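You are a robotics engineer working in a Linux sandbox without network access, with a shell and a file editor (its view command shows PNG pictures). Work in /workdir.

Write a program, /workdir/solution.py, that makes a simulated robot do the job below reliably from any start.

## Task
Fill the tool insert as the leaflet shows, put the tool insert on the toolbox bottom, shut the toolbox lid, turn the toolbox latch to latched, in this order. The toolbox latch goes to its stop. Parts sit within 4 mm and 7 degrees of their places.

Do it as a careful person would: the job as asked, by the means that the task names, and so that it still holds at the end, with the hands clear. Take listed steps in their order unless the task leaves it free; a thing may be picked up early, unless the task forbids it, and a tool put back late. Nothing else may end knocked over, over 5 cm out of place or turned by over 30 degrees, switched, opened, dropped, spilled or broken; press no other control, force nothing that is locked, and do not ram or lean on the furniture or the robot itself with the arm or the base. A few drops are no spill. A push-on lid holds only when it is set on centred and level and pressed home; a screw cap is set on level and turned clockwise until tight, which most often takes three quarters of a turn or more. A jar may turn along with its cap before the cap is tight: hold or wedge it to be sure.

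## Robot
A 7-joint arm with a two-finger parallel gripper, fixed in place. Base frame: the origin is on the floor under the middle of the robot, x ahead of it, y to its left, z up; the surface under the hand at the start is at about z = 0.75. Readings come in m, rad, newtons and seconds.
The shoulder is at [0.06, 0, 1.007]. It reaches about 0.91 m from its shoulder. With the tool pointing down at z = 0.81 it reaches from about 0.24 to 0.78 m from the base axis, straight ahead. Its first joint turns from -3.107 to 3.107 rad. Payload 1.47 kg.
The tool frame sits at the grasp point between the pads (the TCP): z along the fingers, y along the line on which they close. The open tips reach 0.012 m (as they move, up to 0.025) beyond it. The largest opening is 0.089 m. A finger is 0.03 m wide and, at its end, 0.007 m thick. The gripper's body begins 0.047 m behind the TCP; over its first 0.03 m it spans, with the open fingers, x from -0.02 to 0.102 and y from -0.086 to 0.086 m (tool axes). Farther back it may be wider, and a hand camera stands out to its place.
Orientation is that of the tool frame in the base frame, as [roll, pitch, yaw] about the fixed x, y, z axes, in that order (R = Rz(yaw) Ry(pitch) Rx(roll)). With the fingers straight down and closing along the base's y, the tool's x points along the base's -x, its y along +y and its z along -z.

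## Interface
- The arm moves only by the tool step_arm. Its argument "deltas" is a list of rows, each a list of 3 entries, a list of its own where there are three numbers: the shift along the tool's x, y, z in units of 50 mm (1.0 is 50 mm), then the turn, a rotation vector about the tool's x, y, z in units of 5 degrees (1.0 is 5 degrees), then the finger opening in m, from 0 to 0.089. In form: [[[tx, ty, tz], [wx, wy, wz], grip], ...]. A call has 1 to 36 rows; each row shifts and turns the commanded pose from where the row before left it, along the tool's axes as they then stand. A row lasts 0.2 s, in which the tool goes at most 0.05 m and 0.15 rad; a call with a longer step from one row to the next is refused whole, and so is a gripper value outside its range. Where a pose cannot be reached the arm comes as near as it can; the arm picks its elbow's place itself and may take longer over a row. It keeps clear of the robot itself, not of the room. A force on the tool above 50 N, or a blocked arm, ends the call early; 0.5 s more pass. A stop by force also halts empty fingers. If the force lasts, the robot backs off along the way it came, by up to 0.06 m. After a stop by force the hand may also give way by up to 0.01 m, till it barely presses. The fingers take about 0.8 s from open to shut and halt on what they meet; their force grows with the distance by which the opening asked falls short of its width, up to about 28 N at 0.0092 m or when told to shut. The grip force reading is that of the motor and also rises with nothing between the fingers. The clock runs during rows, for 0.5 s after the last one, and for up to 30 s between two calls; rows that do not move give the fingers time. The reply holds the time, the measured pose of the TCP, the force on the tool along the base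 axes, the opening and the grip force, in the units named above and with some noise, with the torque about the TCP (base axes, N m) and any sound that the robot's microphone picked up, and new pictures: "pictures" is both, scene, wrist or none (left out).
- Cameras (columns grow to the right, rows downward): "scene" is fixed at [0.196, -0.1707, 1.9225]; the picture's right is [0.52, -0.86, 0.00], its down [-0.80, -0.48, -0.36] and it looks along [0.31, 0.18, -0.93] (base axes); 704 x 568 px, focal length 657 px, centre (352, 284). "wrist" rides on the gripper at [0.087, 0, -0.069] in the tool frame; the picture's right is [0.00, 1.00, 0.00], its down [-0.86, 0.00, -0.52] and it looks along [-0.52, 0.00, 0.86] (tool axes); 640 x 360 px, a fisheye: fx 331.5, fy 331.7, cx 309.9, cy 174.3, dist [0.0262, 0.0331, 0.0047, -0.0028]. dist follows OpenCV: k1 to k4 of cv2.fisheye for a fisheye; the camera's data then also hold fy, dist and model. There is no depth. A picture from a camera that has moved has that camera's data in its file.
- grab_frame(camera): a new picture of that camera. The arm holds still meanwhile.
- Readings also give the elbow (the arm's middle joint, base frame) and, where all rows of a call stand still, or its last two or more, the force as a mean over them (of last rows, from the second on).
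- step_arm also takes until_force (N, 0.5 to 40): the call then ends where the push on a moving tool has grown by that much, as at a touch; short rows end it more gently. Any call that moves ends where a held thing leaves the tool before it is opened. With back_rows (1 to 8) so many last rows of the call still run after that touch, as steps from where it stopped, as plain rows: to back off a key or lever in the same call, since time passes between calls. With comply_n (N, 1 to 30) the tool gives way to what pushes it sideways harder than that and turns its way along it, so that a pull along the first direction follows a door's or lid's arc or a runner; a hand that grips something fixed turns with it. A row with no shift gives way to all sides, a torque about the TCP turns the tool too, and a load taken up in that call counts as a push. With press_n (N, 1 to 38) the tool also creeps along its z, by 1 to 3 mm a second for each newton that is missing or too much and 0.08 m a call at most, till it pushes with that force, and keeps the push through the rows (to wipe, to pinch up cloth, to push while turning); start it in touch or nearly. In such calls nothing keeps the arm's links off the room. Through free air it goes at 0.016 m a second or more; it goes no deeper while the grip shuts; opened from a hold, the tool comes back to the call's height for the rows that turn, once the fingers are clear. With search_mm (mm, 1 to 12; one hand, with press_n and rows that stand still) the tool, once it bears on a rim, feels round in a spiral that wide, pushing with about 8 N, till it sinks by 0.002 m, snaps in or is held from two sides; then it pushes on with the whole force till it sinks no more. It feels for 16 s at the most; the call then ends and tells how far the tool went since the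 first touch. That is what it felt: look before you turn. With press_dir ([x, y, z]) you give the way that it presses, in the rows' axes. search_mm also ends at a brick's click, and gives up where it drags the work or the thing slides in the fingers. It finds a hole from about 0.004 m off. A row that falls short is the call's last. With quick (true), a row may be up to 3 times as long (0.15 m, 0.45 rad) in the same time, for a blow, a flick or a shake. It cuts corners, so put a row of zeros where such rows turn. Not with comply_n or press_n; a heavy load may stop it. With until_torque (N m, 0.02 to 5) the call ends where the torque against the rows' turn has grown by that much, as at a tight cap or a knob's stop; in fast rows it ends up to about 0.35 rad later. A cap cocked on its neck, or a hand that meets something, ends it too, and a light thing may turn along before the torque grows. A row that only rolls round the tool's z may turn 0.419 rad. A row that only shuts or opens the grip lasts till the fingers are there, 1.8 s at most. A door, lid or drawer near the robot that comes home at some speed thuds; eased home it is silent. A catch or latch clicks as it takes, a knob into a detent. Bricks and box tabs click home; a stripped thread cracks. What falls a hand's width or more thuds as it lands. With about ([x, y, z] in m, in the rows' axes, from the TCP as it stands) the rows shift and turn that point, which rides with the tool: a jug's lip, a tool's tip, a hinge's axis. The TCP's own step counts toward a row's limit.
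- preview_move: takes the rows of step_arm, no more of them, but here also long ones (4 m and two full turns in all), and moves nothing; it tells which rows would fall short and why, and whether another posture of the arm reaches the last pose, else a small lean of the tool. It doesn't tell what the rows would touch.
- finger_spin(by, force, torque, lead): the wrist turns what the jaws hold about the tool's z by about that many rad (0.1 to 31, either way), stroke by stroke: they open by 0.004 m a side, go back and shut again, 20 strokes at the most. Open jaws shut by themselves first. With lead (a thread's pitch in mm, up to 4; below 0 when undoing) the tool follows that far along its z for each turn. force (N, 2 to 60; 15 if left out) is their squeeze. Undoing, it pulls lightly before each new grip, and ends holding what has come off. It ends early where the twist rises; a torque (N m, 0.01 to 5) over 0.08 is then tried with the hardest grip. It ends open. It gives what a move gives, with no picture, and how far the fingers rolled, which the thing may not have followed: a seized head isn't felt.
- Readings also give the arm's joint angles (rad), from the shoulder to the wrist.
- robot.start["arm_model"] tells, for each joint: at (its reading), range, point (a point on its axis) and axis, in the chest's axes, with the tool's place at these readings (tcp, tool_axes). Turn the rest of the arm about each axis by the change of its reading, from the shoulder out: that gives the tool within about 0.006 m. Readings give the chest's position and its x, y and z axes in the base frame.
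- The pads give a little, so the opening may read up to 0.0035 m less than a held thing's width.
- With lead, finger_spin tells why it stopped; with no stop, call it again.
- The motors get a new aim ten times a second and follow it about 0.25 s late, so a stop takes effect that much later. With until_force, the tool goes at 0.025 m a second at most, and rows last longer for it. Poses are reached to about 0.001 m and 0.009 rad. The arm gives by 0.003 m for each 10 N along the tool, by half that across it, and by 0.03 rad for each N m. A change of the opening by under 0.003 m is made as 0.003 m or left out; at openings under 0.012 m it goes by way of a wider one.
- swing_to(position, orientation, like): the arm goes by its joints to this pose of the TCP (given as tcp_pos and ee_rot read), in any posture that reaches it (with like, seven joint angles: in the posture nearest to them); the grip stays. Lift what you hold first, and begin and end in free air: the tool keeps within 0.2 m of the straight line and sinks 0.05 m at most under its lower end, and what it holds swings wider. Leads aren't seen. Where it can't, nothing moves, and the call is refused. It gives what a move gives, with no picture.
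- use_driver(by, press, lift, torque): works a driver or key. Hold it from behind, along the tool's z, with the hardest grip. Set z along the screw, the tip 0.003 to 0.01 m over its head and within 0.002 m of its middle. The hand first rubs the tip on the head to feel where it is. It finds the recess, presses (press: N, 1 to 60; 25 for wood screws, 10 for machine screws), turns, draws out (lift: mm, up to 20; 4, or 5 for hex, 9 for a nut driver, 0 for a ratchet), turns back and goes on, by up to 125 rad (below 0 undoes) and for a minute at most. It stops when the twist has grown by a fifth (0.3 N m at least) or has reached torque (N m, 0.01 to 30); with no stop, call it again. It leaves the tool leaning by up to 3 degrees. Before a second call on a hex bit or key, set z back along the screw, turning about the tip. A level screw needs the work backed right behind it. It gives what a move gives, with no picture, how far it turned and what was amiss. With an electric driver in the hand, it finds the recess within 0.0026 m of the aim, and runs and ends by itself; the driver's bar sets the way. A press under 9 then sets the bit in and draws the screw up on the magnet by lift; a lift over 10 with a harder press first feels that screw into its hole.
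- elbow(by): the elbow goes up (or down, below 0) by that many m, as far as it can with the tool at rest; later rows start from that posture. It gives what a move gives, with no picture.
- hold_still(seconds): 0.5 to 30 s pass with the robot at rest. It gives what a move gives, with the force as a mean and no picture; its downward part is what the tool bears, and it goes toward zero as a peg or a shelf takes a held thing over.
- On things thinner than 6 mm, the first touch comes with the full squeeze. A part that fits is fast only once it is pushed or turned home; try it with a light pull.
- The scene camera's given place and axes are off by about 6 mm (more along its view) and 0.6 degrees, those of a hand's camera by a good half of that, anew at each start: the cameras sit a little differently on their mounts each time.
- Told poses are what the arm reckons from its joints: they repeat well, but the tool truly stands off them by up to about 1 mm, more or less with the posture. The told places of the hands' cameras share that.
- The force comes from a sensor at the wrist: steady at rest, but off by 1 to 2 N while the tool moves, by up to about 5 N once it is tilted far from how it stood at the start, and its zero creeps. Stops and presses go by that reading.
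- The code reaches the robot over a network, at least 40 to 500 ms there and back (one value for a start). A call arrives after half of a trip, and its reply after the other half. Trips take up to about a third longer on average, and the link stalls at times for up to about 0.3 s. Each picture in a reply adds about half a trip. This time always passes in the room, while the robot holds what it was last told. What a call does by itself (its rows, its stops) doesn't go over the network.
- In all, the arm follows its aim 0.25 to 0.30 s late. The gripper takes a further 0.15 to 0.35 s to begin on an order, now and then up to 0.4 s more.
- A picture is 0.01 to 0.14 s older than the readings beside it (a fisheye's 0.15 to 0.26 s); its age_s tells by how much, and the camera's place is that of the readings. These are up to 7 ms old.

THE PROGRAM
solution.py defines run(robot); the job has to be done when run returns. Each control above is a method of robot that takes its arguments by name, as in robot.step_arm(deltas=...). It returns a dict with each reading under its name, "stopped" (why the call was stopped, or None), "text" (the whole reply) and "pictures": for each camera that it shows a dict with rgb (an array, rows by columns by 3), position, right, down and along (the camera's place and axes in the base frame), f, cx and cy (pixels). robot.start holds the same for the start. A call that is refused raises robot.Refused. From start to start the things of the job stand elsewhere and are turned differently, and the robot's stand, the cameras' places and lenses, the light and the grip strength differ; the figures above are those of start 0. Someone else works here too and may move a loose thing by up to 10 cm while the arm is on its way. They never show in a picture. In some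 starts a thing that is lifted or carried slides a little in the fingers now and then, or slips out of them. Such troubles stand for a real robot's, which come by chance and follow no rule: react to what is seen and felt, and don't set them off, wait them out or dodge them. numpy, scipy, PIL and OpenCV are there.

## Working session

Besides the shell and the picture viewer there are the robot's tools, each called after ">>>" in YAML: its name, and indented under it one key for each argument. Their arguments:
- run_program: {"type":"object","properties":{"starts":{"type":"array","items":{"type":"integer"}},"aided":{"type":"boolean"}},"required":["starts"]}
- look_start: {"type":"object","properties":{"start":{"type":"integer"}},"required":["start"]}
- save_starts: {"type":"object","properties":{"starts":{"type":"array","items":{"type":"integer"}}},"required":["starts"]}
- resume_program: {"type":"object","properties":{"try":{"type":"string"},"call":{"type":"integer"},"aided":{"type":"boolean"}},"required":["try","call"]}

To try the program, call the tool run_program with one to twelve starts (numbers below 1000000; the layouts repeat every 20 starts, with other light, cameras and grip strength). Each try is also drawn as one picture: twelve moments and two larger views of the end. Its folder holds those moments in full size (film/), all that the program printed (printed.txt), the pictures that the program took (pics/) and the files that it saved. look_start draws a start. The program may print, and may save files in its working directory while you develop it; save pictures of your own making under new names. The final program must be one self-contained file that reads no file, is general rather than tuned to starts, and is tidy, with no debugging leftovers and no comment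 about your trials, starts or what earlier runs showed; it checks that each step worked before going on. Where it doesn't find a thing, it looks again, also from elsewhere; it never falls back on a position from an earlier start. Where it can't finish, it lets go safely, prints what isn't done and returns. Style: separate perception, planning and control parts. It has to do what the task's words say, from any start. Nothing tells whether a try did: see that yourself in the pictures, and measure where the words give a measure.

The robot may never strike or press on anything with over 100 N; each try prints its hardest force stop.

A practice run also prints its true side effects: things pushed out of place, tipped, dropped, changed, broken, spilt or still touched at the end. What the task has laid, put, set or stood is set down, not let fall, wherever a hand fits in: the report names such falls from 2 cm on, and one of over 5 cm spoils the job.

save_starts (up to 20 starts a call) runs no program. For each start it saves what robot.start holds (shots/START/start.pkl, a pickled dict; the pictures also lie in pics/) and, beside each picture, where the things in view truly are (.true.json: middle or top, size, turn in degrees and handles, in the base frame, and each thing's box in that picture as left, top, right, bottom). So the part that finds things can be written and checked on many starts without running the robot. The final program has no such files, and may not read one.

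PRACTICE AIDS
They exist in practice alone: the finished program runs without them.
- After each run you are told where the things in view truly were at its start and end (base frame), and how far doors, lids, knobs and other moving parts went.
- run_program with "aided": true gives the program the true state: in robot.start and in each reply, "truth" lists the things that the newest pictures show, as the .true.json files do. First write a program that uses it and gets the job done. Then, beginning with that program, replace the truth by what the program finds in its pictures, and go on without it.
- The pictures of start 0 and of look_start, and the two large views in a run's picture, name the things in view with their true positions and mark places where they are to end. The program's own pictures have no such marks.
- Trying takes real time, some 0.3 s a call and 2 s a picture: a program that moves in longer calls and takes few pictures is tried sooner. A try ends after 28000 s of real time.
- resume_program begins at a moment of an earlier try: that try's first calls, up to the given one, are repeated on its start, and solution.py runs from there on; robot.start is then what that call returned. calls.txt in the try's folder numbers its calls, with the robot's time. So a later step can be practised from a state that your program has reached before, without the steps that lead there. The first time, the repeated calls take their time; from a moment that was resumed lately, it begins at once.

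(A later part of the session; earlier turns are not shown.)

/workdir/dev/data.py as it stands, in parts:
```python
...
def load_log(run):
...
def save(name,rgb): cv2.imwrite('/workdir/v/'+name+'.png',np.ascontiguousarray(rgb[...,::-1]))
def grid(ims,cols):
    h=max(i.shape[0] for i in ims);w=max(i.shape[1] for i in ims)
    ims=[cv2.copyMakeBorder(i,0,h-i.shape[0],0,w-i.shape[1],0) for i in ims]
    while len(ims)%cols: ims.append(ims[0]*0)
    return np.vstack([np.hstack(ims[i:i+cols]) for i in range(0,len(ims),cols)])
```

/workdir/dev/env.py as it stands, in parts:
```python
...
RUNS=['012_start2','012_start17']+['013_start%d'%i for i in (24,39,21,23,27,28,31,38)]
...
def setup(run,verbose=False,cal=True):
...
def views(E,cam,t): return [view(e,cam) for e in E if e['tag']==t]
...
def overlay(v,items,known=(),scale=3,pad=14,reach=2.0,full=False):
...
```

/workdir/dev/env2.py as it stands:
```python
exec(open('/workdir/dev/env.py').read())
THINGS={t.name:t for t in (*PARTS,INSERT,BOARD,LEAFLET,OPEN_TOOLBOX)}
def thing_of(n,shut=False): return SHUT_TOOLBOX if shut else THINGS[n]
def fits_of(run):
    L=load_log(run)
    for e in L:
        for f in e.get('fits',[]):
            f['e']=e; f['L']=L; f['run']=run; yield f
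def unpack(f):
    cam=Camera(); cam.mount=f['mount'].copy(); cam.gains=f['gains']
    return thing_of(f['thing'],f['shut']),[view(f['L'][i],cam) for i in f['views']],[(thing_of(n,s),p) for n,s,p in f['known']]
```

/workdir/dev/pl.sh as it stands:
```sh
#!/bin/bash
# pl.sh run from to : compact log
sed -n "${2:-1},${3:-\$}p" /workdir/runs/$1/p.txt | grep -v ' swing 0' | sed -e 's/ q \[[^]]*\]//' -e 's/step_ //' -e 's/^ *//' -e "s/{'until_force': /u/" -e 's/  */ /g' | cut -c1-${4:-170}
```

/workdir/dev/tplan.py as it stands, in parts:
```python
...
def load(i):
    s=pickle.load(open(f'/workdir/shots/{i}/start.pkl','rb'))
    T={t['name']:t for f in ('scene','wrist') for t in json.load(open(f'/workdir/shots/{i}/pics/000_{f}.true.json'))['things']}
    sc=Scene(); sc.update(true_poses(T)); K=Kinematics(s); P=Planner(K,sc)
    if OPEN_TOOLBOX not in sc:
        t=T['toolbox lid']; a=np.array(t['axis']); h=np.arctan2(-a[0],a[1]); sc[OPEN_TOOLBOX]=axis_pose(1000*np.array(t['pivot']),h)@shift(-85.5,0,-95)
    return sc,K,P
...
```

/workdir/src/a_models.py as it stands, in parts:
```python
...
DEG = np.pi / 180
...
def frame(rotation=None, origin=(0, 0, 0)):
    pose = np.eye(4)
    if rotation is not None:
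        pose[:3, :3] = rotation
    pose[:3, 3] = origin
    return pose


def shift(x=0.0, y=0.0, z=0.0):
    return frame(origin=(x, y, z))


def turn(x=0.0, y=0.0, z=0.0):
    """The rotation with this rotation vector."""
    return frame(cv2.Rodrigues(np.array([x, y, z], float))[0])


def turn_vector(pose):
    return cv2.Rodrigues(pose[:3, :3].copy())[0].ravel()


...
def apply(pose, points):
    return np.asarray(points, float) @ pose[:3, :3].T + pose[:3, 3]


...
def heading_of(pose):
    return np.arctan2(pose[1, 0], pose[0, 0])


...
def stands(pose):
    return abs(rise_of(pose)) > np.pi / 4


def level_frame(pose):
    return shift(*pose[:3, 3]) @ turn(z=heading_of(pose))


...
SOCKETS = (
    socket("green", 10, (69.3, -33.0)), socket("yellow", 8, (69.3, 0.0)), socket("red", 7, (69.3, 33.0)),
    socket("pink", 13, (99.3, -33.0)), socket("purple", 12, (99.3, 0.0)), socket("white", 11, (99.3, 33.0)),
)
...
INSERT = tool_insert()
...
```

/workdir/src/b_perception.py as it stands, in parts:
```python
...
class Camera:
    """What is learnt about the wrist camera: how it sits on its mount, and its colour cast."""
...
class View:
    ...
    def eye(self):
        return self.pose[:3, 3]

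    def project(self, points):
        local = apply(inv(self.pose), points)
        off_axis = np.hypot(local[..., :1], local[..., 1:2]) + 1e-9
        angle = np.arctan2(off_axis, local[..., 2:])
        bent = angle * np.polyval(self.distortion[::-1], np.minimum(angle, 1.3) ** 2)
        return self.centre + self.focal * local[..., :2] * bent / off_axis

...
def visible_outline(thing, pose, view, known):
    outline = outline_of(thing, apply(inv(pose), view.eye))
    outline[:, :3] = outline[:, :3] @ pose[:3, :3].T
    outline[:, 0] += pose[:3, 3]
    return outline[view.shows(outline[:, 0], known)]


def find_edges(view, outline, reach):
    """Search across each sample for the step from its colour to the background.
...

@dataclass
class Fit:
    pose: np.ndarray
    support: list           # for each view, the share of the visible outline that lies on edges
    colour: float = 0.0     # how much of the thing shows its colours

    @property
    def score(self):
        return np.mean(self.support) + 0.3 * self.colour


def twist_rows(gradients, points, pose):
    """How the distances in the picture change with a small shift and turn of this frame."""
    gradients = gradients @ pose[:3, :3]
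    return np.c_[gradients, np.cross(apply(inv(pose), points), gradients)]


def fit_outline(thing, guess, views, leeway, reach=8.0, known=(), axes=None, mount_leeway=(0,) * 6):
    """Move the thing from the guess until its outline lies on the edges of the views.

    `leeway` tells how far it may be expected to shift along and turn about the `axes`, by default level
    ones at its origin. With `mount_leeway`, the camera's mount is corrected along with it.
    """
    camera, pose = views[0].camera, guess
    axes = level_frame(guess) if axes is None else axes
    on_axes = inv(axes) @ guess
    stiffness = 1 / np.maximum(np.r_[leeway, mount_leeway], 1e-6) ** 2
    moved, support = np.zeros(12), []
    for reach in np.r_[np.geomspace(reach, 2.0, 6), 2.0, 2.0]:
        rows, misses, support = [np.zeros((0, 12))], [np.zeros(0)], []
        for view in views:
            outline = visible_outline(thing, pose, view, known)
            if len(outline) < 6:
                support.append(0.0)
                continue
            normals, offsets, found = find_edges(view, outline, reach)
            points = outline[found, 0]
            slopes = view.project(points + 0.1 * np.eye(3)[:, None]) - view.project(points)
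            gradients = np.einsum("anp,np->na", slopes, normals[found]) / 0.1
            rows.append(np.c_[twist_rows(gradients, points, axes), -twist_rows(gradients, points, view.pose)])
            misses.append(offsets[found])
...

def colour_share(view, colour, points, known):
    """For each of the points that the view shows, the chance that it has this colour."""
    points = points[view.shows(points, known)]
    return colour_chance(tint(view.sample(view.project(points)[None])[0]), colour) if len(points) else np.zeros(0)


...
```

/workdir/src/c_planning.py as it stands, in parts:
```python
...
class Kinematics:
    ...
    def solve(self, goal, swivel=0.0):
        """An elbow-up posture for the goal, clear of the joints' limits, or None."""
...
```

```bash
cd /workdir; cat > dev/moves.py <<'EOF'
import sys,pickle,numpy as np
for r in sys.argv[1:]:
    L=pickle.load(open(r+'/log.pkl','rb')); last={}
    for i,e in enumerate(L):
        for t in e['r'].get('truth') or []:
            c=np.array(t.get('centre',t.get('top',[0,0,0])))*1000
            if t['name'] in last:
                j,c0,t0=last[t['name']]
                if np.linalg.norm(c-c0)>8 and abs(c[2]-c0[2])<4 and t['name'].split()[0] not in e['tag']:
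                    print(r[5:],j,i,e['tag'],'|',t['name'],c0,c,t0.get('yaw'),t.get('yaw'),'tcp',np.round(np.array(e['r']['tcp_pos'])*1000),'t',e['r']['t'])
            last[t['name']]=(i,c,t)
EOF
python dev/moves.py runs/012* runs/013* runs/015*; python - <<'EOF'
import pickle
L=pickle.load(open('/workdir/runs/015_start6/log.pkl','rb'))
for t in L[0]['r']['truth']: print(t)
EOF
```

```text
013_start38 62 63  | pink wrench socket [691. -29. 771.] [712.  -7. 771.] -92.0 -93.0 tcp [705. -54. 845.] t 150.8
013_start39 60 61  | white wrench socket [707. -83. 771.] [695. -28. 771.] 32.0 35.0 tcp [684. -49. 844.] t 147.9
015_start0 94 95 put  | slim cross-head screwdriver [ 499. -469.  845.] [479.  84. 846.] 49.0 163.0 tcp [518.  73. 870.] t 224.3
015_start0 125 126 find tool insert | mains tester screwdriver [ 589. -202.  884.] [482.  28. 885.] -59.0 -108.0 tcp [488.  49. 910.] t 293.4
015_start0 125 126 find tool insert | tester flag label [ 581. -228.  886.] [457.  17. 886.] None None tcp [488.  49. 910.] t 293.4
015_start0 128 129 find tool insert | mains tester screwdriver [482.  29. 859.] [489.  53. 860.] -108.0 73.0 tcp [483.  31. 885.] t 300.6
015_start0 128 129 find tool insert | tester flag label [457.  17. 861.] [513.  64. 861.] None None tcp [483.  31. 885.] t 300.6
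015_start0 130 131 find tool insert | mains tester screwdriver [489.  53. 860.] [481.  28. 860.] 72.0 -108.0 tcp [488.  50. 885.] t 306.9
015_start0 130 131 find tool insert | tester flag label [513.  65. 861.] [457.  17. 861.] None None tcp [488.  50. 885.] t 306.9
015_start0 132 133 find tool insert | mains tester screwdriver [481.  28. 860.] [489.  53. 860.] -108.0 72.0 tcp [483.  31. 886.] t 313.1
015_start0 132 133 find tool insert | tester flag label [457.  17. 861.] [514.  64. 862.] None None tcp [483.  31. 886.] t 313.1
015_start0 134 135 find tool insert | mains tester screwdriver [489.  53. 860.] [482.  28. 859.] 72.0 -107.0 tcp [488.  50. 885.] t 319.5
015_start0 134 135 find tool insert | tester flag label [514.  65. 861.] [458.  16. 862.] None None tcp [488.  50. 885.] t 319.5
015_start0 136 137 find tool insert | mains tester screwdriver [482.  28. 859.] [489.  53. 859.] -107.0 73.0 tcp [483.  32. 886.] t 325.8
015_start0 136 137 find tool insert | tester flag label [458.  16. 862.] [514.  65. 862.] None None tcp [483.  32. 886.] t 325.8
015_start0 138 139 find tool insert | mains tester screwdriver [489.  53. 859.] [482.  28. 859.] 73.0 -107.0 tcp [488.  50. 885.] t 332.1
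015_start0 138 139 find tool insert | tester flag label [514.  65. 862.] [458.  17. 862.] None None tcp [488.  50. 885.] t 332.1
015_start0 140 141 find tool insert | mains tester screwdriver [482.  28. 859.] [489.  53. 859.] -107.0 73.0 tcp [483.  32. 885.] t 338.4
015_start0 140 141 find tool insert | tester flag label [458.  17. 862.] [514.  65. 862.] None None tcp [483.  32. 885.] t 338.4
015_start0 142 143 find tool insert | mains tester screwdriver [489.  53. 859.] [482.  28. 859.] 73.0 -107.0 tcp [488.  50. 885.] t 344.7
015_start0 142 143 find tool insert | tester flag label [514.  65. 862.] [458.  16. 863.] None None tcp [488.  50. 885.] t 344.7
015_start0 144 145 find tool insert | mains tester screwdriver [482.  28. 859.] [489.  54. 858.] -107.0 73.0 tcp [483.  32. 885.] t 351.0
015_start0 144 145 find tool insert | tester flag label [458.  16. 863.] [513.  66. 862.] None None tcp [483.  32. 885.] t 351.0
015_start0 146 147 find tool insert | mains tester screwdriver [489.  54. 858.] [482.  28. 858.] 73.0 -107.0 tcp [488.  50. 885.] t 357.4
015_start0 146 147 find tool insert | tester flag label [513.  66. 862.] [458.  16. 864.] None None tcp [488.  50. 885.] t 357.4
015_start0 148 149 find tool insert | mains tester screwdriver [482.  28. 858.] [489.  54. 858.] -107.0 74.0 tcp [483.  32. 885.] t 363.6
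015_start0 148 149 find tool insert | tester flag label [458.  16. 864.] [512.  66. 863.] None None tcp [483.  32. 885.] t 363.6
015_start0 150 151 find tool insert | mains tester screwdriver [489.  54. 858.] [482.  28. 858.] 74.0 -107.0 tcp [488.  50. 885.] t 369.9
015_start0 150 151 find tool insert | tester flag label [512.  66. 863.] [458.  16. 864.] None None tcp [488.  50. 885.] t 369.9
015_start0 152 153 find tool insert | mains tester screwdriver [482.  28. 858.] [489.  55. 858.] -107.0 73.0 tcp [483.  32. 885.] t 376.2
015_start0 152 153 find tool insert | tester flag label [458.  16. 863.] [513.  67. 863.] None None tcp [483.  32. 885.] t 376.2
015_start0 154 155 find tool insert | mains tester screwdriver [489.  55. 858.] [482.  27. 858.] 73.0 -107.0 tcp [488.  50. 885.] t 382.5
015_start0 154 155 find tool insert | tester flag label [513.  67. 863.] [458.  15. 864.] None None tcp [488.  50. 885.] t 382.5
015_start0 156 157 find tool insert | mains tester screwdriver [482.  27. 858.] [489.  54. 858.] -107.0 73.0 tcp [482.  32. 885.] t 388.7
015_start0 156 157 find tool insert | tester flag label [458.  15. 863.] [513.  66. 863.] None None tcp [482.  32. 885.] t 388.7
015_start0 158 159 find tool insert | mains tester screwdriver [489.  54. 858.] [482.  28. 858.] 73.0 -107.0 tcp [488.  50. 885.] t 395.1
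015_start0 158 159 find tool insert | tester flag label [513.  66. 863.] [458.  15. 864.] None None tcp [488.  50. 885.] t 395.1
015_start0 160 161 find tool insert | mains tester screwdriver [482.  28. 858.] [490.  55. 858.] -107.0 73.0 tcp [483.  32. 885.] t 401.4
015_start0 160 161 find tool insert | tester flag label [458.  15. 864.] [513.  67. 864.] None None tcp [483.  32. 885.] t 401.4
015_start0 162 163 find tool insert | mains tester screwdriver [489.  55. 858.] [481.  27. 858.] 73.0 -107.0 tcp [488.  50. 885.] t 407.7
015_start0 162 163 find tool insert | tester flag label [513.  67. 864.] [458.  15. 865.] None None tcp [488.  50. 885.] t 407.7
015_start0 164 165 find tool insert | mains tester screwdriver [481.  27. 858.] [489.  54. 859.] -107.0 74.0 tcp [483.  31. 886.] t 413.9
015_start0 164 165 find tool insert | tester flag label [458.  15. 865.] [512.  67. 865.] None None tcp [483.  31. 886.] t 413.9
015_start0 166 167 find tool insert | mains tester screwdriver [489.  54. 859.] [481.  27. 858.] 74.0 -107.0 tcp [488.  50. 885.] t 420.3
015_start0 166 167 find tool insert | tester flag label [512.  67. 865.] [458.  14. 865.] None None tcp [488.  50. 885.] t 420.3
015_start0 168 169 find tool insert | mains tester screwdriver [481.  27. 858.] [490.  55. 858.] -107.0 74.0 tcp [483.  32. 885.] t 426.5
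015_start0 168 169 find tool insert | tester flag label [458.  14. 865.] [513.  67. 865.] None None tcp [483.  32. 885.] t 426.5
015_start0 170 171 find tool insert | mains tester screwdriver [490.  55. 858.] [481.  26. 858.] 74.0 -107.0 tcp [488.  49. 885.] t 432.8
015_start0 170 171 find tool insert | tester flag label [513.  68. 865.] [458.  14. 865.] None None tcp [488.  49. 885.] t 432.8
015_start0 172 173 find tool insert | mains tester screwdriver [481.  27. 858.] [490.  54. 858.] -107.0 73.0 tcp [483.  31. 885.] t 439.0
015_start0 172 173 find tool insert | tester flag label [458.  14. 865.] [513.  67. 865.] None None tcp [483.  31. 885.] t 439.0
015_start0 174 175 find tool insert | mains tester screwdriver [490.  55. 858.] [482.  27. 858.] 73.0 -107.0 tcp [488.  50. 885.] t 445.4
015_start0 174 175 find tool insert | tester flag label [513.  67. 865.] [459.  14. 865.] None None tcp [488.  50. 885.] t 445.4
015_start0 176 177 find tool insert | mains tester screwdriver [481.  27. 858.] [490.  56. 858.] -107.0 73.0 tcp [483.  32. 885.] t 451.6
015_start0 176 177 find tool insert | tester flag label [458.  14. 865.] [513.  68. 865.] None None tcp [483.  32. 885.] t 451.6
015_start0 178 179 find tool insert | mains tester screwdriver [490.  55. 858.] [481.  27. 858.] 73.0 -107.0 tcp [488.  50. 885.] t 458.0
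015_start0 178 179 find tool insert | tester flag label [513.  68. 865.] [458.  14. 865.] None None tcp [488.  50. 885.] t 458.0
015_start0 180 181 find tool insert | mains tester screwdriver [481.  27. 858.] [490.  55. 859.] -107.0 73.0 tcp [483.  32. 886.] t 464.3
015_start0 180 181 find tool insert | tester flag label [458.  14. 865.] [513.  68. 866.] None None tcp [483.  32. 886.] t 464.3
015_start0 182 183 find tool insert | mains tester screwdriver [490.  55. 859.] [481.  26. 858.] 73.0 -107.0 tcp [488.  50. 885.] t 470.6
015_start0 182 183 find tool insert | tester flag label [512.  68. 866.] [458.  13. 865.] None None tcp [488.  50. 885.] t 470.6
015_start0 184 185 find tool insert | mains tester screwdriver [481.  26. 858.] [491.  56. 858.] -107.0 73.0 tcp [484.  32. 885.] t 476.9
015_start0 184 185 find tool insert | tester flag label [458.  13. 865.] [513.  68. 865.] None None tcp [484.  32. 885.] t 476.9
015_start6 35 36 put  | big cross-head screwdriver [ 492. -210.  848.] [492.  37. 850.] -78.0 -82.0 tcp [487.  79. 870.] t 101.8
015_start6 73 74 put  | slim flat screwdriver [ 489. -421.  847.] [546.  51. 848.] 45.0 -84.0 tcp [542.  90. 870.] t 192.2
015_start6 128 129 put  | mains tester screwdriver [ 619. -248.  887.] [525.  30. 888.] -73.0 97.0 tcp [529.   0. 910.] t 325.4
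015_start6 128 129 put  | tester flag label [ 605. -272.  884.] [543.  51. 886.] None None tcp [529.   0. 910.] t 325.4
015_start6 161 162 put  | green wrench socket [699. -41. 841.] [506. -66. 843.] -91.0 100.0 tcp [506. -72. 870.] t 402.2
015_start6 256 257 put  | pink wrench socket [643.   4. 848.] [510. -94. 849.] -90.0 159.0 tcp [511. -94. 870.] t 629.1
{'name': 'tool insert', 'centre': [0.529, 0.008, 0.782], 'size': [0.228, 0.101, 0.064], 'yaw': -83.0, 'tilt': 0, 'foot_top_z': [0.75, 0.814], 'handles': [[0.535, -0.044, 0.805]]}
{'name': 'big cross-head screwdriver', 'centre': [0.491, -0.21, 0.76], 'size': [0.159, 0.028, 0.024], 'yaw': -78.0, 'tilt': 3, 'foot_top_z': [0.744, 0.776]}
{'name': 'mains tester screwdriver', 'centre': [0.619, -0.248, 0.756], 'size': [0.137, 0.015, 0.013], 'yaw': -73.0, 'tilt': 2, 'foot_top_z': [0.746, 0.765]}
{'name': 'slim flat screwdriver', 'centre': [0.489, -0.421, 0.755], 'size': [0.135, 0.012, 0.01], 'yaw': 45.0, 'tilt': 0, 'foot_top_z': [0.75, 0.76]}
{'name': 'slim cross-head screwdriver', 'centre': [0.631, -0.493, 0.755], 'size': [0.136, 0.012, 0.01], 'yaw': 39.0, 'tilt': 3, 'foot_top_z': [0.746, 0.763]}
{'name': 'red wrench socket', 'centre': [0.698, 0.005, 0.771], 'size': [0.012, 0.012, 0.025], 'yaw': -90.0, 'tilt': 0, 'foot_top_z': [0.759, 0.784]}
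{'name': 'yellow wrench socket', 'centre': [0.642, 0.051, 0.771], 'size': [0.013, 0.013, 0.025], 'yaw': -90.0, 'tilt': 0, 'foot_top_z': [0.759, 0.784]}
{'name': 'green wrench socket', 'centre': [0.698, -0.041, 0.771], 'size': [0.015, 0.015, 0.025], 'yaw': -90.0, 'tilt': 0, 'foot_top_z': [0.759, 0.784]}
{'name': 'white wrench socket', 'centre': [0.631, -0.039, 0.771], 'size': [0.016, 0.016, 0.025], 'yaw': -110.0, 'tilt': 0, 'foot_top_z': [0.759, 0.784]}
{'name': 'purple wrench socket', 'centre': [0.698, 0.051, 0.771], 'size': [0.017, 0.017, 0.025], 'yaw': -90.0, 'tilt': 0, 'foot_top_z': [0.759, 0.784]}
{'name': 'pink wrench socket', 'centre': [0.642, 0.005, 0.771], 'size': [0.018, 0.018, 0.025], 'yaw': -90.0, 'tilt': 0, 'foot_top_z': [0.759, 0.784]}
{'name': 'toolbox bottom', 'top': [0.566, 0.331, 0.754], 'size': [0.232, 0.092], 'yaw': -63.0}
{'name': 'toolbox lid', 'centre': [0.696, 0.398, 0.897], 'handles': [[0.713, 0.407, 0.974]], 'moves': 'turns', 'axis': [-0.46, 0.89, 0.0], 'pivot': [0.642, 0.371, 0.845], 'now': 120.0, 'shut_open': [0.0, 120.0]}
{'name': 'toolbox latch', 'centre': [0.507, 0.301, 0.81], 'handles': [[0.507, 0.301, 0.801]], 'moves': 'turns', 'axis': [0.46, -0.89, 0.0], 'pivot': [0.508, 0.301, 0.828], 'now': 160.0, 'shut_open': [0.0, 160.0]}
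```

```bash
cd /workdir; dev/pl.sh 015_start6 | awk '/== put  @161/,/== seat yellow/' | head -30
```

```text
(no output)
```

```bash
cd /workdir; n=$(grep -n '== put  @161' runs/015_start6/p.txt | cut -d: -f1); dev/pl.sh 015_start6 $n $((n+17)) 130; n=$(grep -n '== put  @255' runs/015_start6/p.txt | cut -d: -f1); dev/pl.sh 015_start6 $((n+8)) $((n+20)) 130
```

```text
== put @161 green socket
#164 3 t 404.6 [505.2, -71.6, 863.4] F [0.27, 0.26, 0.08] g 14.5 27.8 PIC 
fit check_hold green sock ok sup [83] col 0.41 d [-1.1 0.5 -0.7 0.1 -1.5 0.4]
fit keep_up_with tool inser ok sup [92] col 0.50 d [ 0.2 0.4 0. 0. -0. 0. ]
#165 12 u5} t 408.0 [505.2, -71.9, 817.2] F [0.2, 0.1, 0.0] g 14.5 27.5 
#166 3 t 409.3 [505.4, -71.7, 817.6] F [0.35, 0.38, 0.11] g 14.5 28.3 PIC 
fit check_hold green sock ok sup [95] col 0.35 d [-0.1 -0.1 0.2 0.1 0.6 -0. ]
fit keep_up_with tool inser ok sup [87] col 0.37 d [ 0.4 0.1 0. 0. -0. 0. ]
#167 9 u5} t 412.2 [505.8, -71.6, 806.2] F [0.4, 0.2, 0.1] g 14.5 27.6 
#168 27 u3.5} t 418.2 [506.2, -71.1, 793.0] F [0.2, 0.3, 0.7] g 14.5 27.6 ["stopped in row 26: the force on the tool changed by as
#169 4 t 420.3 [506.2, -71.1, 793.0] F [0.37, 0.31, 0.27] g 18.4 0.1 
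#170 13 t 423.7 [505.9, -71.6, 862.6] F [0.6, 0.3, 0.6] g 18.4 0.1 
#171 3 t 425.1 [505.7, -71.6, 862.2] F [0.47, 0.32, 0.42] g 18.4 0.1 PIC 
fit keep_up_with tool inser ok sup [93] col 0.41 d [-1.4 0.6 0. -0. -0. 0.2]
fit check_seat green sock ok sup [68] col 0.46 d [ 0. -0.3 0.4 -0. 1.2 -0. ]
== seat yellow socket @171 
#261 3 t 636.2 [510.7, -95.0, 812.6] F [-0.36, 0.79, 0.11] g 18.0 27.9 PIC 
fit check_hold pink socke ok sup [86] col 0.66 d [ 0.3 -0.1 -0.3 0.1 -0.6 0. ]
fit keep_up_with tool inser ok sup [89] col 0.22 d [ 0.2 0.3 0. 0. -0. -0. ]
#262 9 u5} t 639.0 [510.4, -95.6, 799.9] F [-0.2, 0.7, 0.0] g 18.0 28.1 
#263 2 t 640.2 [510.5, -95.6, 800.1] F [-0.2, 0.8, 0.0] g 18.0 28.0 
#264 2 t 641.4 [510.5, -95.6, 800.1] F [-0.2, 0.8, 0.1] g 18.0 28.1 
#265 2 t 642.5 [509.7, -95.0, 800.1] F [-0.2, 0.9, 0.3] g 18.0 27.5 
#266 2 t 643.7 [510.5, -95.7, 799.9] F [-0.2, 0.7, 0.2] g 18.0 28.2 
#267 27 u3.5} t 649.5 [510.5, -95.4, 787.9] F [-0.2, 0.7, 1.1] g 18.0 27.7 ["stopped in row 25: the force on the tool changed by a
#268 4 t 651.2 [510.6, -95.4, 787.9] F [-0.17, 0.68, 0.63] g 21.6 0.1 
#269 12 t 654.4 [511.2, -95.2, 856.9] F [-0.2, 0.8, 0.3] g 21.6 0.0 
#270 3 t 655.8 [511.2, -95.2, 856.7] F [-0.12, 0.85, 0.38] g 21.6 0.1 PIC 
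fit keep_up_with tool inser ok sup [96] col 0.61 d [-0.4 -0. -0. 0. -0. 0.1]
```

```bash
cd /workdir; python - <<'EOF'
import glob,json,pickle,numpy as np
for s in range(20):
    T={}
    for f in glob.glob(f'shots/{s}/**/*.true.json',recursive=True):
        d=json.load(open(f)); d=d if isinstance(d,list) else d.get('things',d.get('truth',d))
        for t in d: T[t['name']]=t
    S={n:t for n,t in T.items() if 'socket' in n}
    c=np.median([t['centre'] for t in S.values()],axis=0)
    odd=[(n[:6],t['tilt'],np.round(1000*(np.array(t['centre'])-c)).tolist()) for n,t in S.items() if t['tilt']>3]
    print(s,len(S),np.round(c*1000)[:2],odd, 'ins',np.round(1000*np.array(T['tool insert']['centre'][:2])),T['tool insert']['yaw'],'box',np.round(1000*np.array(T['toolbox bottom']['top'][:2])),T['toolbox bottom']['yaw'])
EOF
```

```text
0 6 [674.   7.] [] ins [482.  40.] -17.0 box [545. 333.] -106.0
1 6 [726.  50.] [] ins [536.  12.] -178.0 box [608. 371.] -79.0
2 6 [686.  50.] [('purple', 90, [54.0, 51.0, -13.0])] ins [527.  45.] 90.0 box [589. 385.] -100.0
3 6 [661.   8.] [] ins [483.  42.] -57.0 box [551. 337.] -74.0
4 6 [ 578. -442.] [] ins [ 484. -340.] -129.0 box [ 731. -155.] -136.0
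5 6 [678.   5.] [] ins [480.  31.] 5.0 box [565. 289.] -96.0
6 6 [670.   5.] [] ins [529.   8.] -83.0 box [566. 331.] -63.0
7 6 [727.   8.] [] ins [596.  -9.] -92.0 box [627. 292.] -107.0
8 6 [657.  10.] [] ins [507.   8.] 70.0 box [548. 338.] -68.0
9 6 [720. -90.] [] ins [578. -98.] -83.0 box [633. 230.] -118.0
10 6 [726. -30.] [] ins [577.  -5.] -100.0 box [630. 291.] -99.0
11 6 [665. 105.] [] ins [525. 104.] -84.0 box [559. 421.] -114.0
12 6 [737.  14.] [] ins [579.  15.] -95.0 box [637. 342.] -109.0Traceback (most recent call last):
  File "<stdin>", line 10, in <module>
KeyError: 'toolbox bottom'
```

```bash
cd /workdir; cp -r src src_old3; python - <<'EOF'
import re
p='/workdir/src/b_perception.py'; s=open(p).read()
a=s.index('@dataclass\nclass Fit:'); b=s.index('def colour_share')
new='''@dataclass
class Fit:
    pose: np.ndarray
    support: list           # for each view, the share of the visible outline that lies on edges
    strain: float           # how far the views disagree, in units of the arm's usual error
    colour: float = 0.0     # how much of the thing shows its colours

    @property
    def score(self):
        return np.mean(self.support) + 0.3 * self.colour - 0.05 * self.strain


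def twist_rows(gradients, points, pose):
    """How the distances in the picture change with a small shift and turn of this frame."""
    gradients = gradients @ pose[:3, :3]
    return np.c_[gradients, np.cross(apply(inv(pose), points), gradients)]


def fit_outline(thing, guess, views, leeway, reach=8.0, known=(), axes=None, mount_leeway=(0,) * 6):
    """Move the thing from the guess until its outline lies on the edges of the views.

    `leeway` tells how far it may be expected to shift along and turn about the `axes`, by default level
    ones at its origin. With `mount_leeway`, the camera's mount is corrected along with it. Each of
    several views may also be a little off by itself, as the arm's poses are.
    """
    camera, pose = views[0].camera, guess
    axes = level_frame(guess) if axes is None else axes
    on_axes = inv(axes) @ guess
    slack = np.repeat([0.004 * norm(view.eye - guess[:3, 3]) * (len(views) > 1) for view in views], 3)
    stiffness = 1 / np.maximum(np.r_[leeway, mount_leeway, slack], 1e-6) ** 2
    moved, support = np.zeros(len(stiffness)), []
    for reach in np.r_[np.geomspace(reach, 2.0, 6), 2.0, 2.0]:
        rows, misses, support = [np.zeros((0, len(moved)))], [np.zeros(0)], []
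        for view, offset, own in zip(views, moved[12:].reshape(-1, 3), np.eye(len(views))):
            outline = visible_outline(thing, shift(*offset) @ pose, view, known)
            if len(outline) < 6:
                support.append(0.0)
                continue
            normals, offsets, found = find_edges(view, outline, reach)
            points = outline[found, 0]
            slopes = view.project(points + 0.1 * np.eye(3)[:, None]) - view.project(points)
            gradients = np.einsum("anp,np->na", slopes, normals[found]) / 0.1
            rows.append(np.c_[twist_rows(gradients, points, axes), -twist_rows(gradients, points, view.pose),
                              np.kron(own, gradients)])
            misses.append(offsets[found])
            support.append(np.mean(found & (np.abs(offsets) < 1.2)))
        rows, misses = np.vstack(rows), np.concatenate(misses)
        step = np.zeros(len(moved))
        for spread in np.geomspace(reach, max(0.4, reach / 5), 6):
            weights = 0.5 / (1 + ((misses - rows @ step) / spread) ** 2)
            step = np.linalg.solve(rows.T * weights @ rows + np.diag(stiffness),
                                   rows.T @ (weights * misses) - stiffness * moved)
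        moved += step
        axes = axes @ shift(*step[:3]) @ turn(*step[3:6])
        pose = axes @ on_axes
        camera.mount = camera.mount @ shift(*step[6:9]) @ turn(*step[9:12])
    return Fit(pose, support, norm((moved * stiffness ** 0.5)[12:].reshape(-1, 3), axis=1).max())


'''
open(p,'w').write(s[:a]+new+s[b:])
EOF
cat > dev/u2.py <<'EOF'
exec(open('/workdir/dev/env2.py').read())
for run in ('015_start6','015_start0'):
    L=load_log(run); F=list(fits_of(run)); f0=F[0]
    E=[e for e in L if 'file' in e]
    cal=[e for e in E if e['tag'].startswith('calibrate')]; sur=[e for e in E if e['tag'].startswith('survey')]
    for name,es in (('4',cal[1:]),('5',cal),('5+survey',cal+sur)):
        cam=Camera(); cam.gains=f0['gains']
        V=[view(e,cam) for e in es]; V=[v for v in V if len(visible_outline(INSERT,f0['pose'],v,()))>100]
        f=fit_outline(INSERT,f0['pose'],V,(20,20,.5,0,0,.3),14,mount_leeway=(4,4,4,.01,.01,.01))
        out=[]
        for g in F:
            if g['who']=='measure' and g['leeway'][0]==6 and g['ok'] and g['e']['i']<(400 if run[-1]=='6' else 135):
                t,W,K=unpack(g)
                for w in W: w.camera=cam
                h=fit_outline(t,g['pose'],W,g['leeway'],6,K); out.append((h.strain,np.mean(h.support)))
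        out=np.array(out)
        print(run,name,len(V),np.round(f.support,2),'strain %.1f'%f.strain,cam.mount[:3,3],turn_vector(cam.mount)/DEG,'z',f.pose[2,3].round(1),'| later strain mean %.2f max %.2f sup %.2f'%(out[:,0].mean(),out[:,0].max(),out[:,1].mean()))
    print(' old mount',F[3]['mount'][:3,3],turn_vector(F[3]['mount'])/DEG)
EOF
python dev/u2.py
```

```text
015_start6 4 4 [0.93 0.94 0.91 0.97] strain 0.5 [ 0.05 -1.84 -0.77] [ 0.05 -0.13 -0.04] z 753.5 | later strain mean 0.35 max 0.76 sup 0.85
015_start6 5 5 [0.96 0.93 0.94 0.92 0.97] strain 0.6 [ 0.21 -1.89 -0.84] [ 0.02 -0.17  0.08] z 753.5 | later strain mean 0.34 max 0.72 sup 0.85
015_start6 5+survey 7 [0.96 0.93 0.94 0.92 0.97 0.69 0.95] strain 0.9 [-0.01 -1.92 -0.89] [ 0.   -0.1  -0.14] z 753.5 | later strain mean 0.34 max 0.71 sup 0.85
 old mount [ 0.26 -1.82 -0.8 ] [ 0.06 -0.18 -0.09]
015_start0 4 4 [0.89 0.93 0.91 0.94] strain 0.3 [ 2.12  1.77 -1.14] [0.36 0.36 0.07] z 753.5 | later strain mean 0.29 max 0.44 sup 0.90
015_start0 5 5 [0.95 0.89 0.94 0.91 0.94] strain 0.6 [ 2.27  1.59 -1.19] [0.28 0.32 0.16] z 753.5 | later strain mean 0.29 max 0.48 sup 0.89
015_start0 5+survey 8 [0.95 0.89 0.94 0.91 0.94 0.95 0.93 1.  ] strain 0.6 [ 2.25  1.55 -1.22] [0.27 0.32 0.2 ] z 753.5 | later strain mean 0.28 max 0.47 sup 0.90
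 old mount [ 2.07  1.61 -1.16] [ 0.31  0.38 -0.01]
```

```bash
cd /workdir; cat > dev/u3.py <<'EOF'
exec(open('/workdir/dev/env2.py').read())
from collections import Counter
L=load_log('012_start2'); print(Counter(e['tag'] for e in L if 'file' in e))
for run in RUNS:
    E,cam,T=setup(run); V=views(E,cam,'sockets') or views(E,cam,'board')
    print(run,len(V),[round(float(np.arccos(-v.pose[2,2])/DEG)) for v in V],[round(float(heading_of(v.pose)/DEG)) for v in V]); break
EOF
python dev/u3.py; cat dev/c1.py | head -70
```

```text
Counter({'big cross-head screwdriver': 5, 'slim flat screwdriver': 5, 'slim cross-head screwdriver': 5, 'mains tester': 5, 'survey': 4, 'cal': 4, 'board': 4, 'box': 3, '': 1, 'lying': 1})
012_start2 4 [0, 16, 16, 16] [-85, -85, 5, -175]
class Job:
    def __init__(self, robot):
        self.arm = Arm(robot); self.kin = Kinematics(robot.start); self.scene = Scene(); self.planner = Planner(self.kin, self.scene); self.load=None; self.without=[]
    def travel(self, hand, joints):
        route = self.planner.route(self.arm.joints, joints, self.arm.gap, self.scene.obstacles(self.without), self.load)
        for q in route:
            pose = hand if q is joints else self.kin.forward(q)[0]
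            if not self.arm.swing(pose, q): dbg('SWING FAILED')
    def view(self, target, dist, dirs, t):
        f = self.planner.viewpoint(np.array(target,float), dist, dirs, self.arm.gap)
        if f is None: dbg('no view', t); return
        self.travel(*f); tag(t); self.arm.look(); tag('')
def around(h, pitches): return [(h+d*DEG, p*DEG) for d in (0,20,-20,40,-40) for p in pitches]
def run(robot):
    j = Job(robot); a = j.arm; sc = j.scene
    from_truth(sc, TRUTH)
    for b in (30,-5,-40,-70):
        t = j.kin.shoulder*(1,1,0)+(560*np.cos(b*DEG),560*np.sin(b*DEG),750)
        j.view(t, 470, [(b*DEG, 31*DEG)], 'survey')
    from_truth(sc, TRUTH)
    h = heading_of(sc.insert)
    for d in (0,90,-90,180):
        j.view(apply(sc.insert,(60,0,0)), 190, around(h+d*DEG,(15,0,25)), 'cal')
    for part in PARTS[:4]:
        P = sc.parts[part]; h=heading_of(P)
        for d,p in ((90,(31,15,0)),(-90,(31,15,0)),(90,(0,-10)),(0,(0,-10,10)),(180,(0,-10,10))):
            j.view(P[:3,3], 170, around(h+d*DEG,p), part.name)
    c = np.mean([sc.parts[p][:3,3] for p in PARTS[4:]],0); b=j.kin.bearing(c)
    j.view(c, 230, around(b,(31,20)), 'board')
    for d in (0,90,-90): j.view(c, 170, around(b+d*DEG,(15,0,25)), 'board')
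    for p in PARTS[4:]:
        P=sc.parts[p]
        if abs(rise_of(P))<1:
            for d in (0,180,90): j.view(P[:3,3], 170, around(heading_of(P)+d*DEG,(0,-10,10)), 'lying')
    h=heading_of(sc.toolbox)
    j.view(apply(sc.toolbox,(30,0,100)), 330, around(h,(50,45,40)), 'box')
    j.view(apply(sc.toolbox,(30,0,100)), 300, around(h,(31,25)), 'box')
    j.view(apply(sc.toolbox,(60,0,130)), 280, around(h,(70,60,50)), 'box')
```

```bash
cd /workdir; cat > dev/u3.py <<'EOF'
exec(open('/workdir/dev/env2.py').read())
R={s:[] for s in SOCKETS}; ims=[]
for run in RUNS:
    E,cam,T=setup(run); V=views(E,cam,'board')
    for s in SOCKETS:
        if s in T and stands(T[s]):
            g=T[s].copy(); g[2,3]=771.5
            K=[(t,p) for t,p in T.items() if t is not s]
            f=fit_outline(s,g,V[2:],(6,6,6,0,0,0),6,K)
            R[s].append(np.r_[f.pose[:3,3]-g[:3,3],np.mean(f.support),f.strain])
for s,r in R.items(): print(s.name,np.mean(r,0),np.std(r,0))
F=[f for f in fits_of('015_start6') if f['who']=='measure' and 'socket' in f['thing'] and f['leeway'][0]==6 and stands(f['pose'])]
for f in F[1:2]+F[3:7]:
    t,V,K=unpack(f); g=fit_outline(t,f['pose'],V,(6,6,6,0,0,0),4,K); print(t.name,g.pose[2,3]-771.5,g.support)
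    p=g.pose.copy(); p[2,3]=771.5
    ims+=[overlay(v,[(t,p)],K,scale=6,pad=8) for v in V]
save('a',grid(ims,5))
EOF
python dev/u3.py
```

```text
green socket [ 0.21 -0.33  0.33  0.81  0.38] [0.48 1.01 0.3  0.03 0.13]
yellow socket [-0.23  0.08 -0.18  0.82  0.47] [1.03 0.87 0.67 0.06 0.16]
red socket [ 0.24 -0.2   1.03  0.84  0.23] [0.7  0.82 0.34 0.04 0.1 ]
pink socket [ 0.16 -0.28  1.16  0.74  0.35] [0.74 0.91 0.56 0.26 0.2 ]
purple socket [ 0.26 -0.03  0.93  0.84  0.28] [0.79 0.93 0.63 0.05 0.11]
white socket [ 0.22 -0.88  0.98  0.7   0.34] [0.61 1.63 0.56 0.21 0.12]
green socket 0.909495195461659 [np.float64(0.7923076923076923), np.float64(0.7441860465116279)]
yellow socket 1.0121314111256652 [np.float64(0.864), np.float64(0.7777777777777778)]
red socket 0.993676902724701 [np.float64(0.896), np.float64(0.848)]
pink socket 1.8967620497380722 [np.float64(0.8805970149253731), np.float64(0.8195488721804511)]
purple socket 1.5386387127067565 [np.float64(0.7692307692307693), np.float64(0.9166666666666666)]
```

View /workdir/v/a.png

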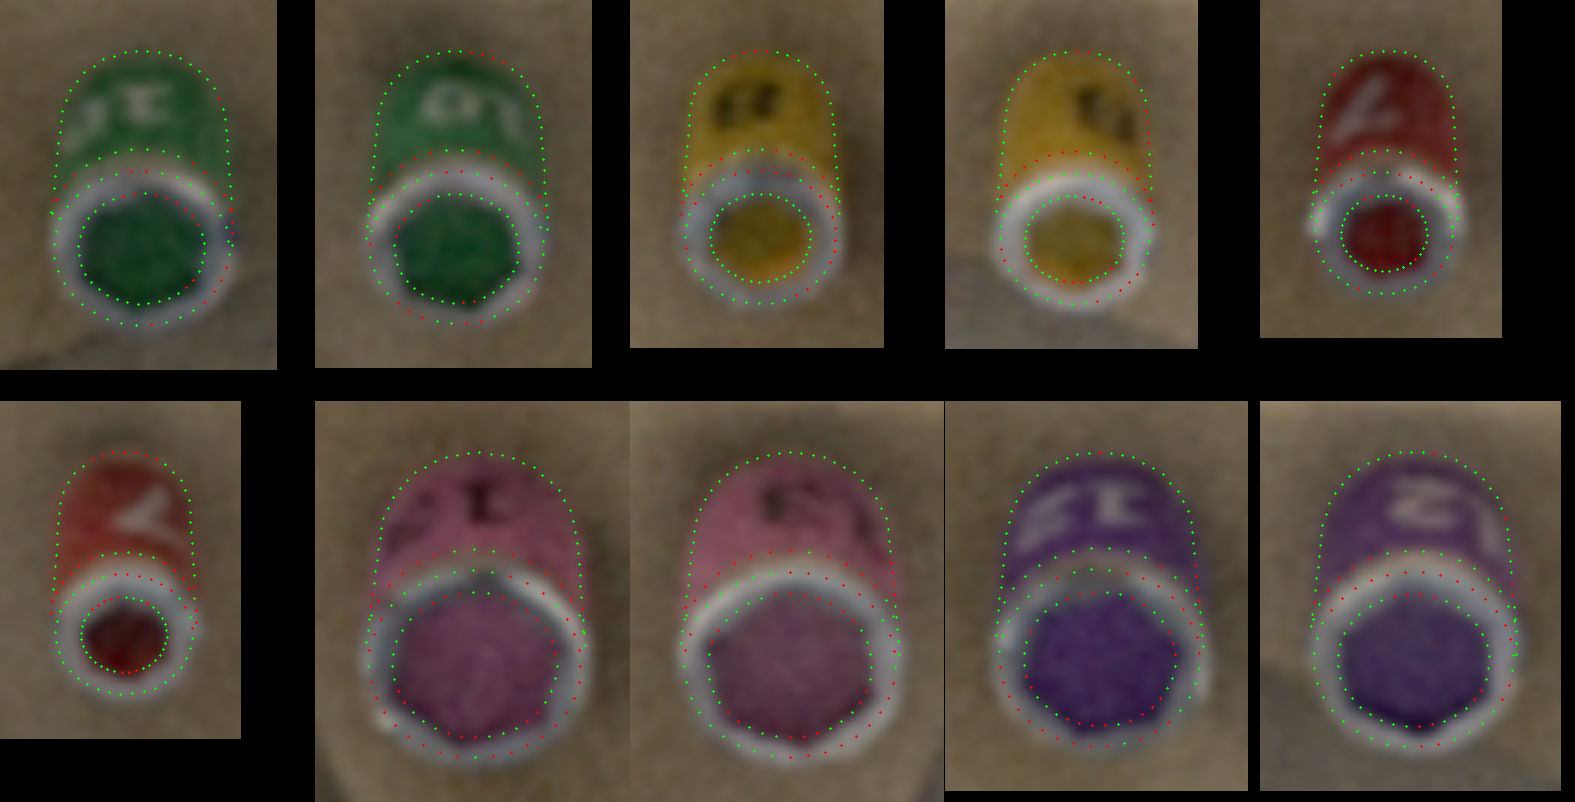

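```bash
cd /workdir; python - <<'EOF'
import pickle,numpy as np
L=pickle.load(open('runs/015_start6/log.pkl','rb'))
g=None
for a,b in zip(L,L[1:]):
    if 'grasp_force' not in a['r'] or 'grasp_force' not in b['r']: continue
    if a['r']['grasp_force']<10<b['r']['grasp_force']: g=b['r']['tcp_pos'][2]*1000; t=b['tag']
    if a['r']['grasp_force']>10>b['r']['grasp_force']: print(t,round(g,1),round(a['r']['tcp_pos'][2]*1000-g,1),a['r']['wrist_force'],str(a['r']['stopped'])[:60])
EOF
```

```text
take big cross-head screwdriver  782.0 7.8 [-0.6, -0.2, 0.2] stopped in row 19: the force on the tool changed by as much 
take slim flat screwdriver  778.0 12.6 [-0.3, -0.2, 0.4] stopped in row 27: the force on the tool changed by as much 
take slim cross-head screwdriver  780.1 12.6 [0.0, 0.0, 1.0] stopped in row 25: the force on the tool changed by as much 
take mains tester  778.9 12.4 [0.4, 0.4, 0.9] stopped in row 22: the force on the tool changed by as much 
take green socket  798.3 -5.3 [0.2, 0.3, 0.7] stopped in row 26: the force on the tool changed by as much 
take yellow socket  796.7 -4.9 [0.4, 0.9, 1.3] stopped in row 21: the force on the tool changed by as much 
take red socket  795.7 -5.2 [0.0, 1.0, 0.9] stopped in row 23: the force on the tool changed by as much 
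take pink socket  792.9 -5.0 [-0.2, 0.7, 1.1] stopped in row 25: the force on the tool changed by as much 
take purple socket  793.3 -5.1 [0.1, 0.8, 1.4] stopped in row 25: the force on the tool changed by as much 
take white socket  792.7 -4.6 [-0.1, 0.9, 1.0] stopped in row 21: the force on the tool changed by as much 
take tool insert  817.4 4.1 [0.0, 1.2, -1.0] stopped in row 21: the force on the tool changed by as much 
```

```bash
cd /workdir; cat > dev/u4.py <<'EOF'
exec(open('/workdir/dev/env2.py').read())
ims=[]
for run in ('015_start6','015_start0'):
    F=[f for f in fits_of(run) if f['who']=='keep_up_with' and f['thing']=='tool insert']
    print([(f['e']['i'],np.round(apply(inv(f['guess']),f['pose'][:3,3])[:2],1).tolist()) for f in F[:9]])
    for f in (F[:2]+F[4:5] if run[-1]=='6' else F[1:2]):
        t,V,K=unpack(f); ims.append(overlay(V[0],[(t,f['pose'])],K,scale=1.5,full=True))
save('a',grid(ims,2))
EOF
python dev/u4.py
```

```text
[(38, [0.6, -0.5]), (40, [2.2, 0.9]), (49, [0.2, 1.3]), (76, [0.4, -0.6]), (78, [0.8, -0.0]), (87, [-0.6, 0.1]), (106, [-2.0, 0.4]), (108, [-0.3, -0.2]), (113, [0.2, 0.0])]
[(38, [0.6, 0.9]), (40, [1.5, 0.3]), (49, [0.5, 1.4]), (65, [0.1, -0.4]), (67, [1.3, -0.1]), (76, [-1.1, 0.4]), (97, [-0.8, -0.5]), (99, [-0.3, -0.3]), (104, [0.2, 0.4])]
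```

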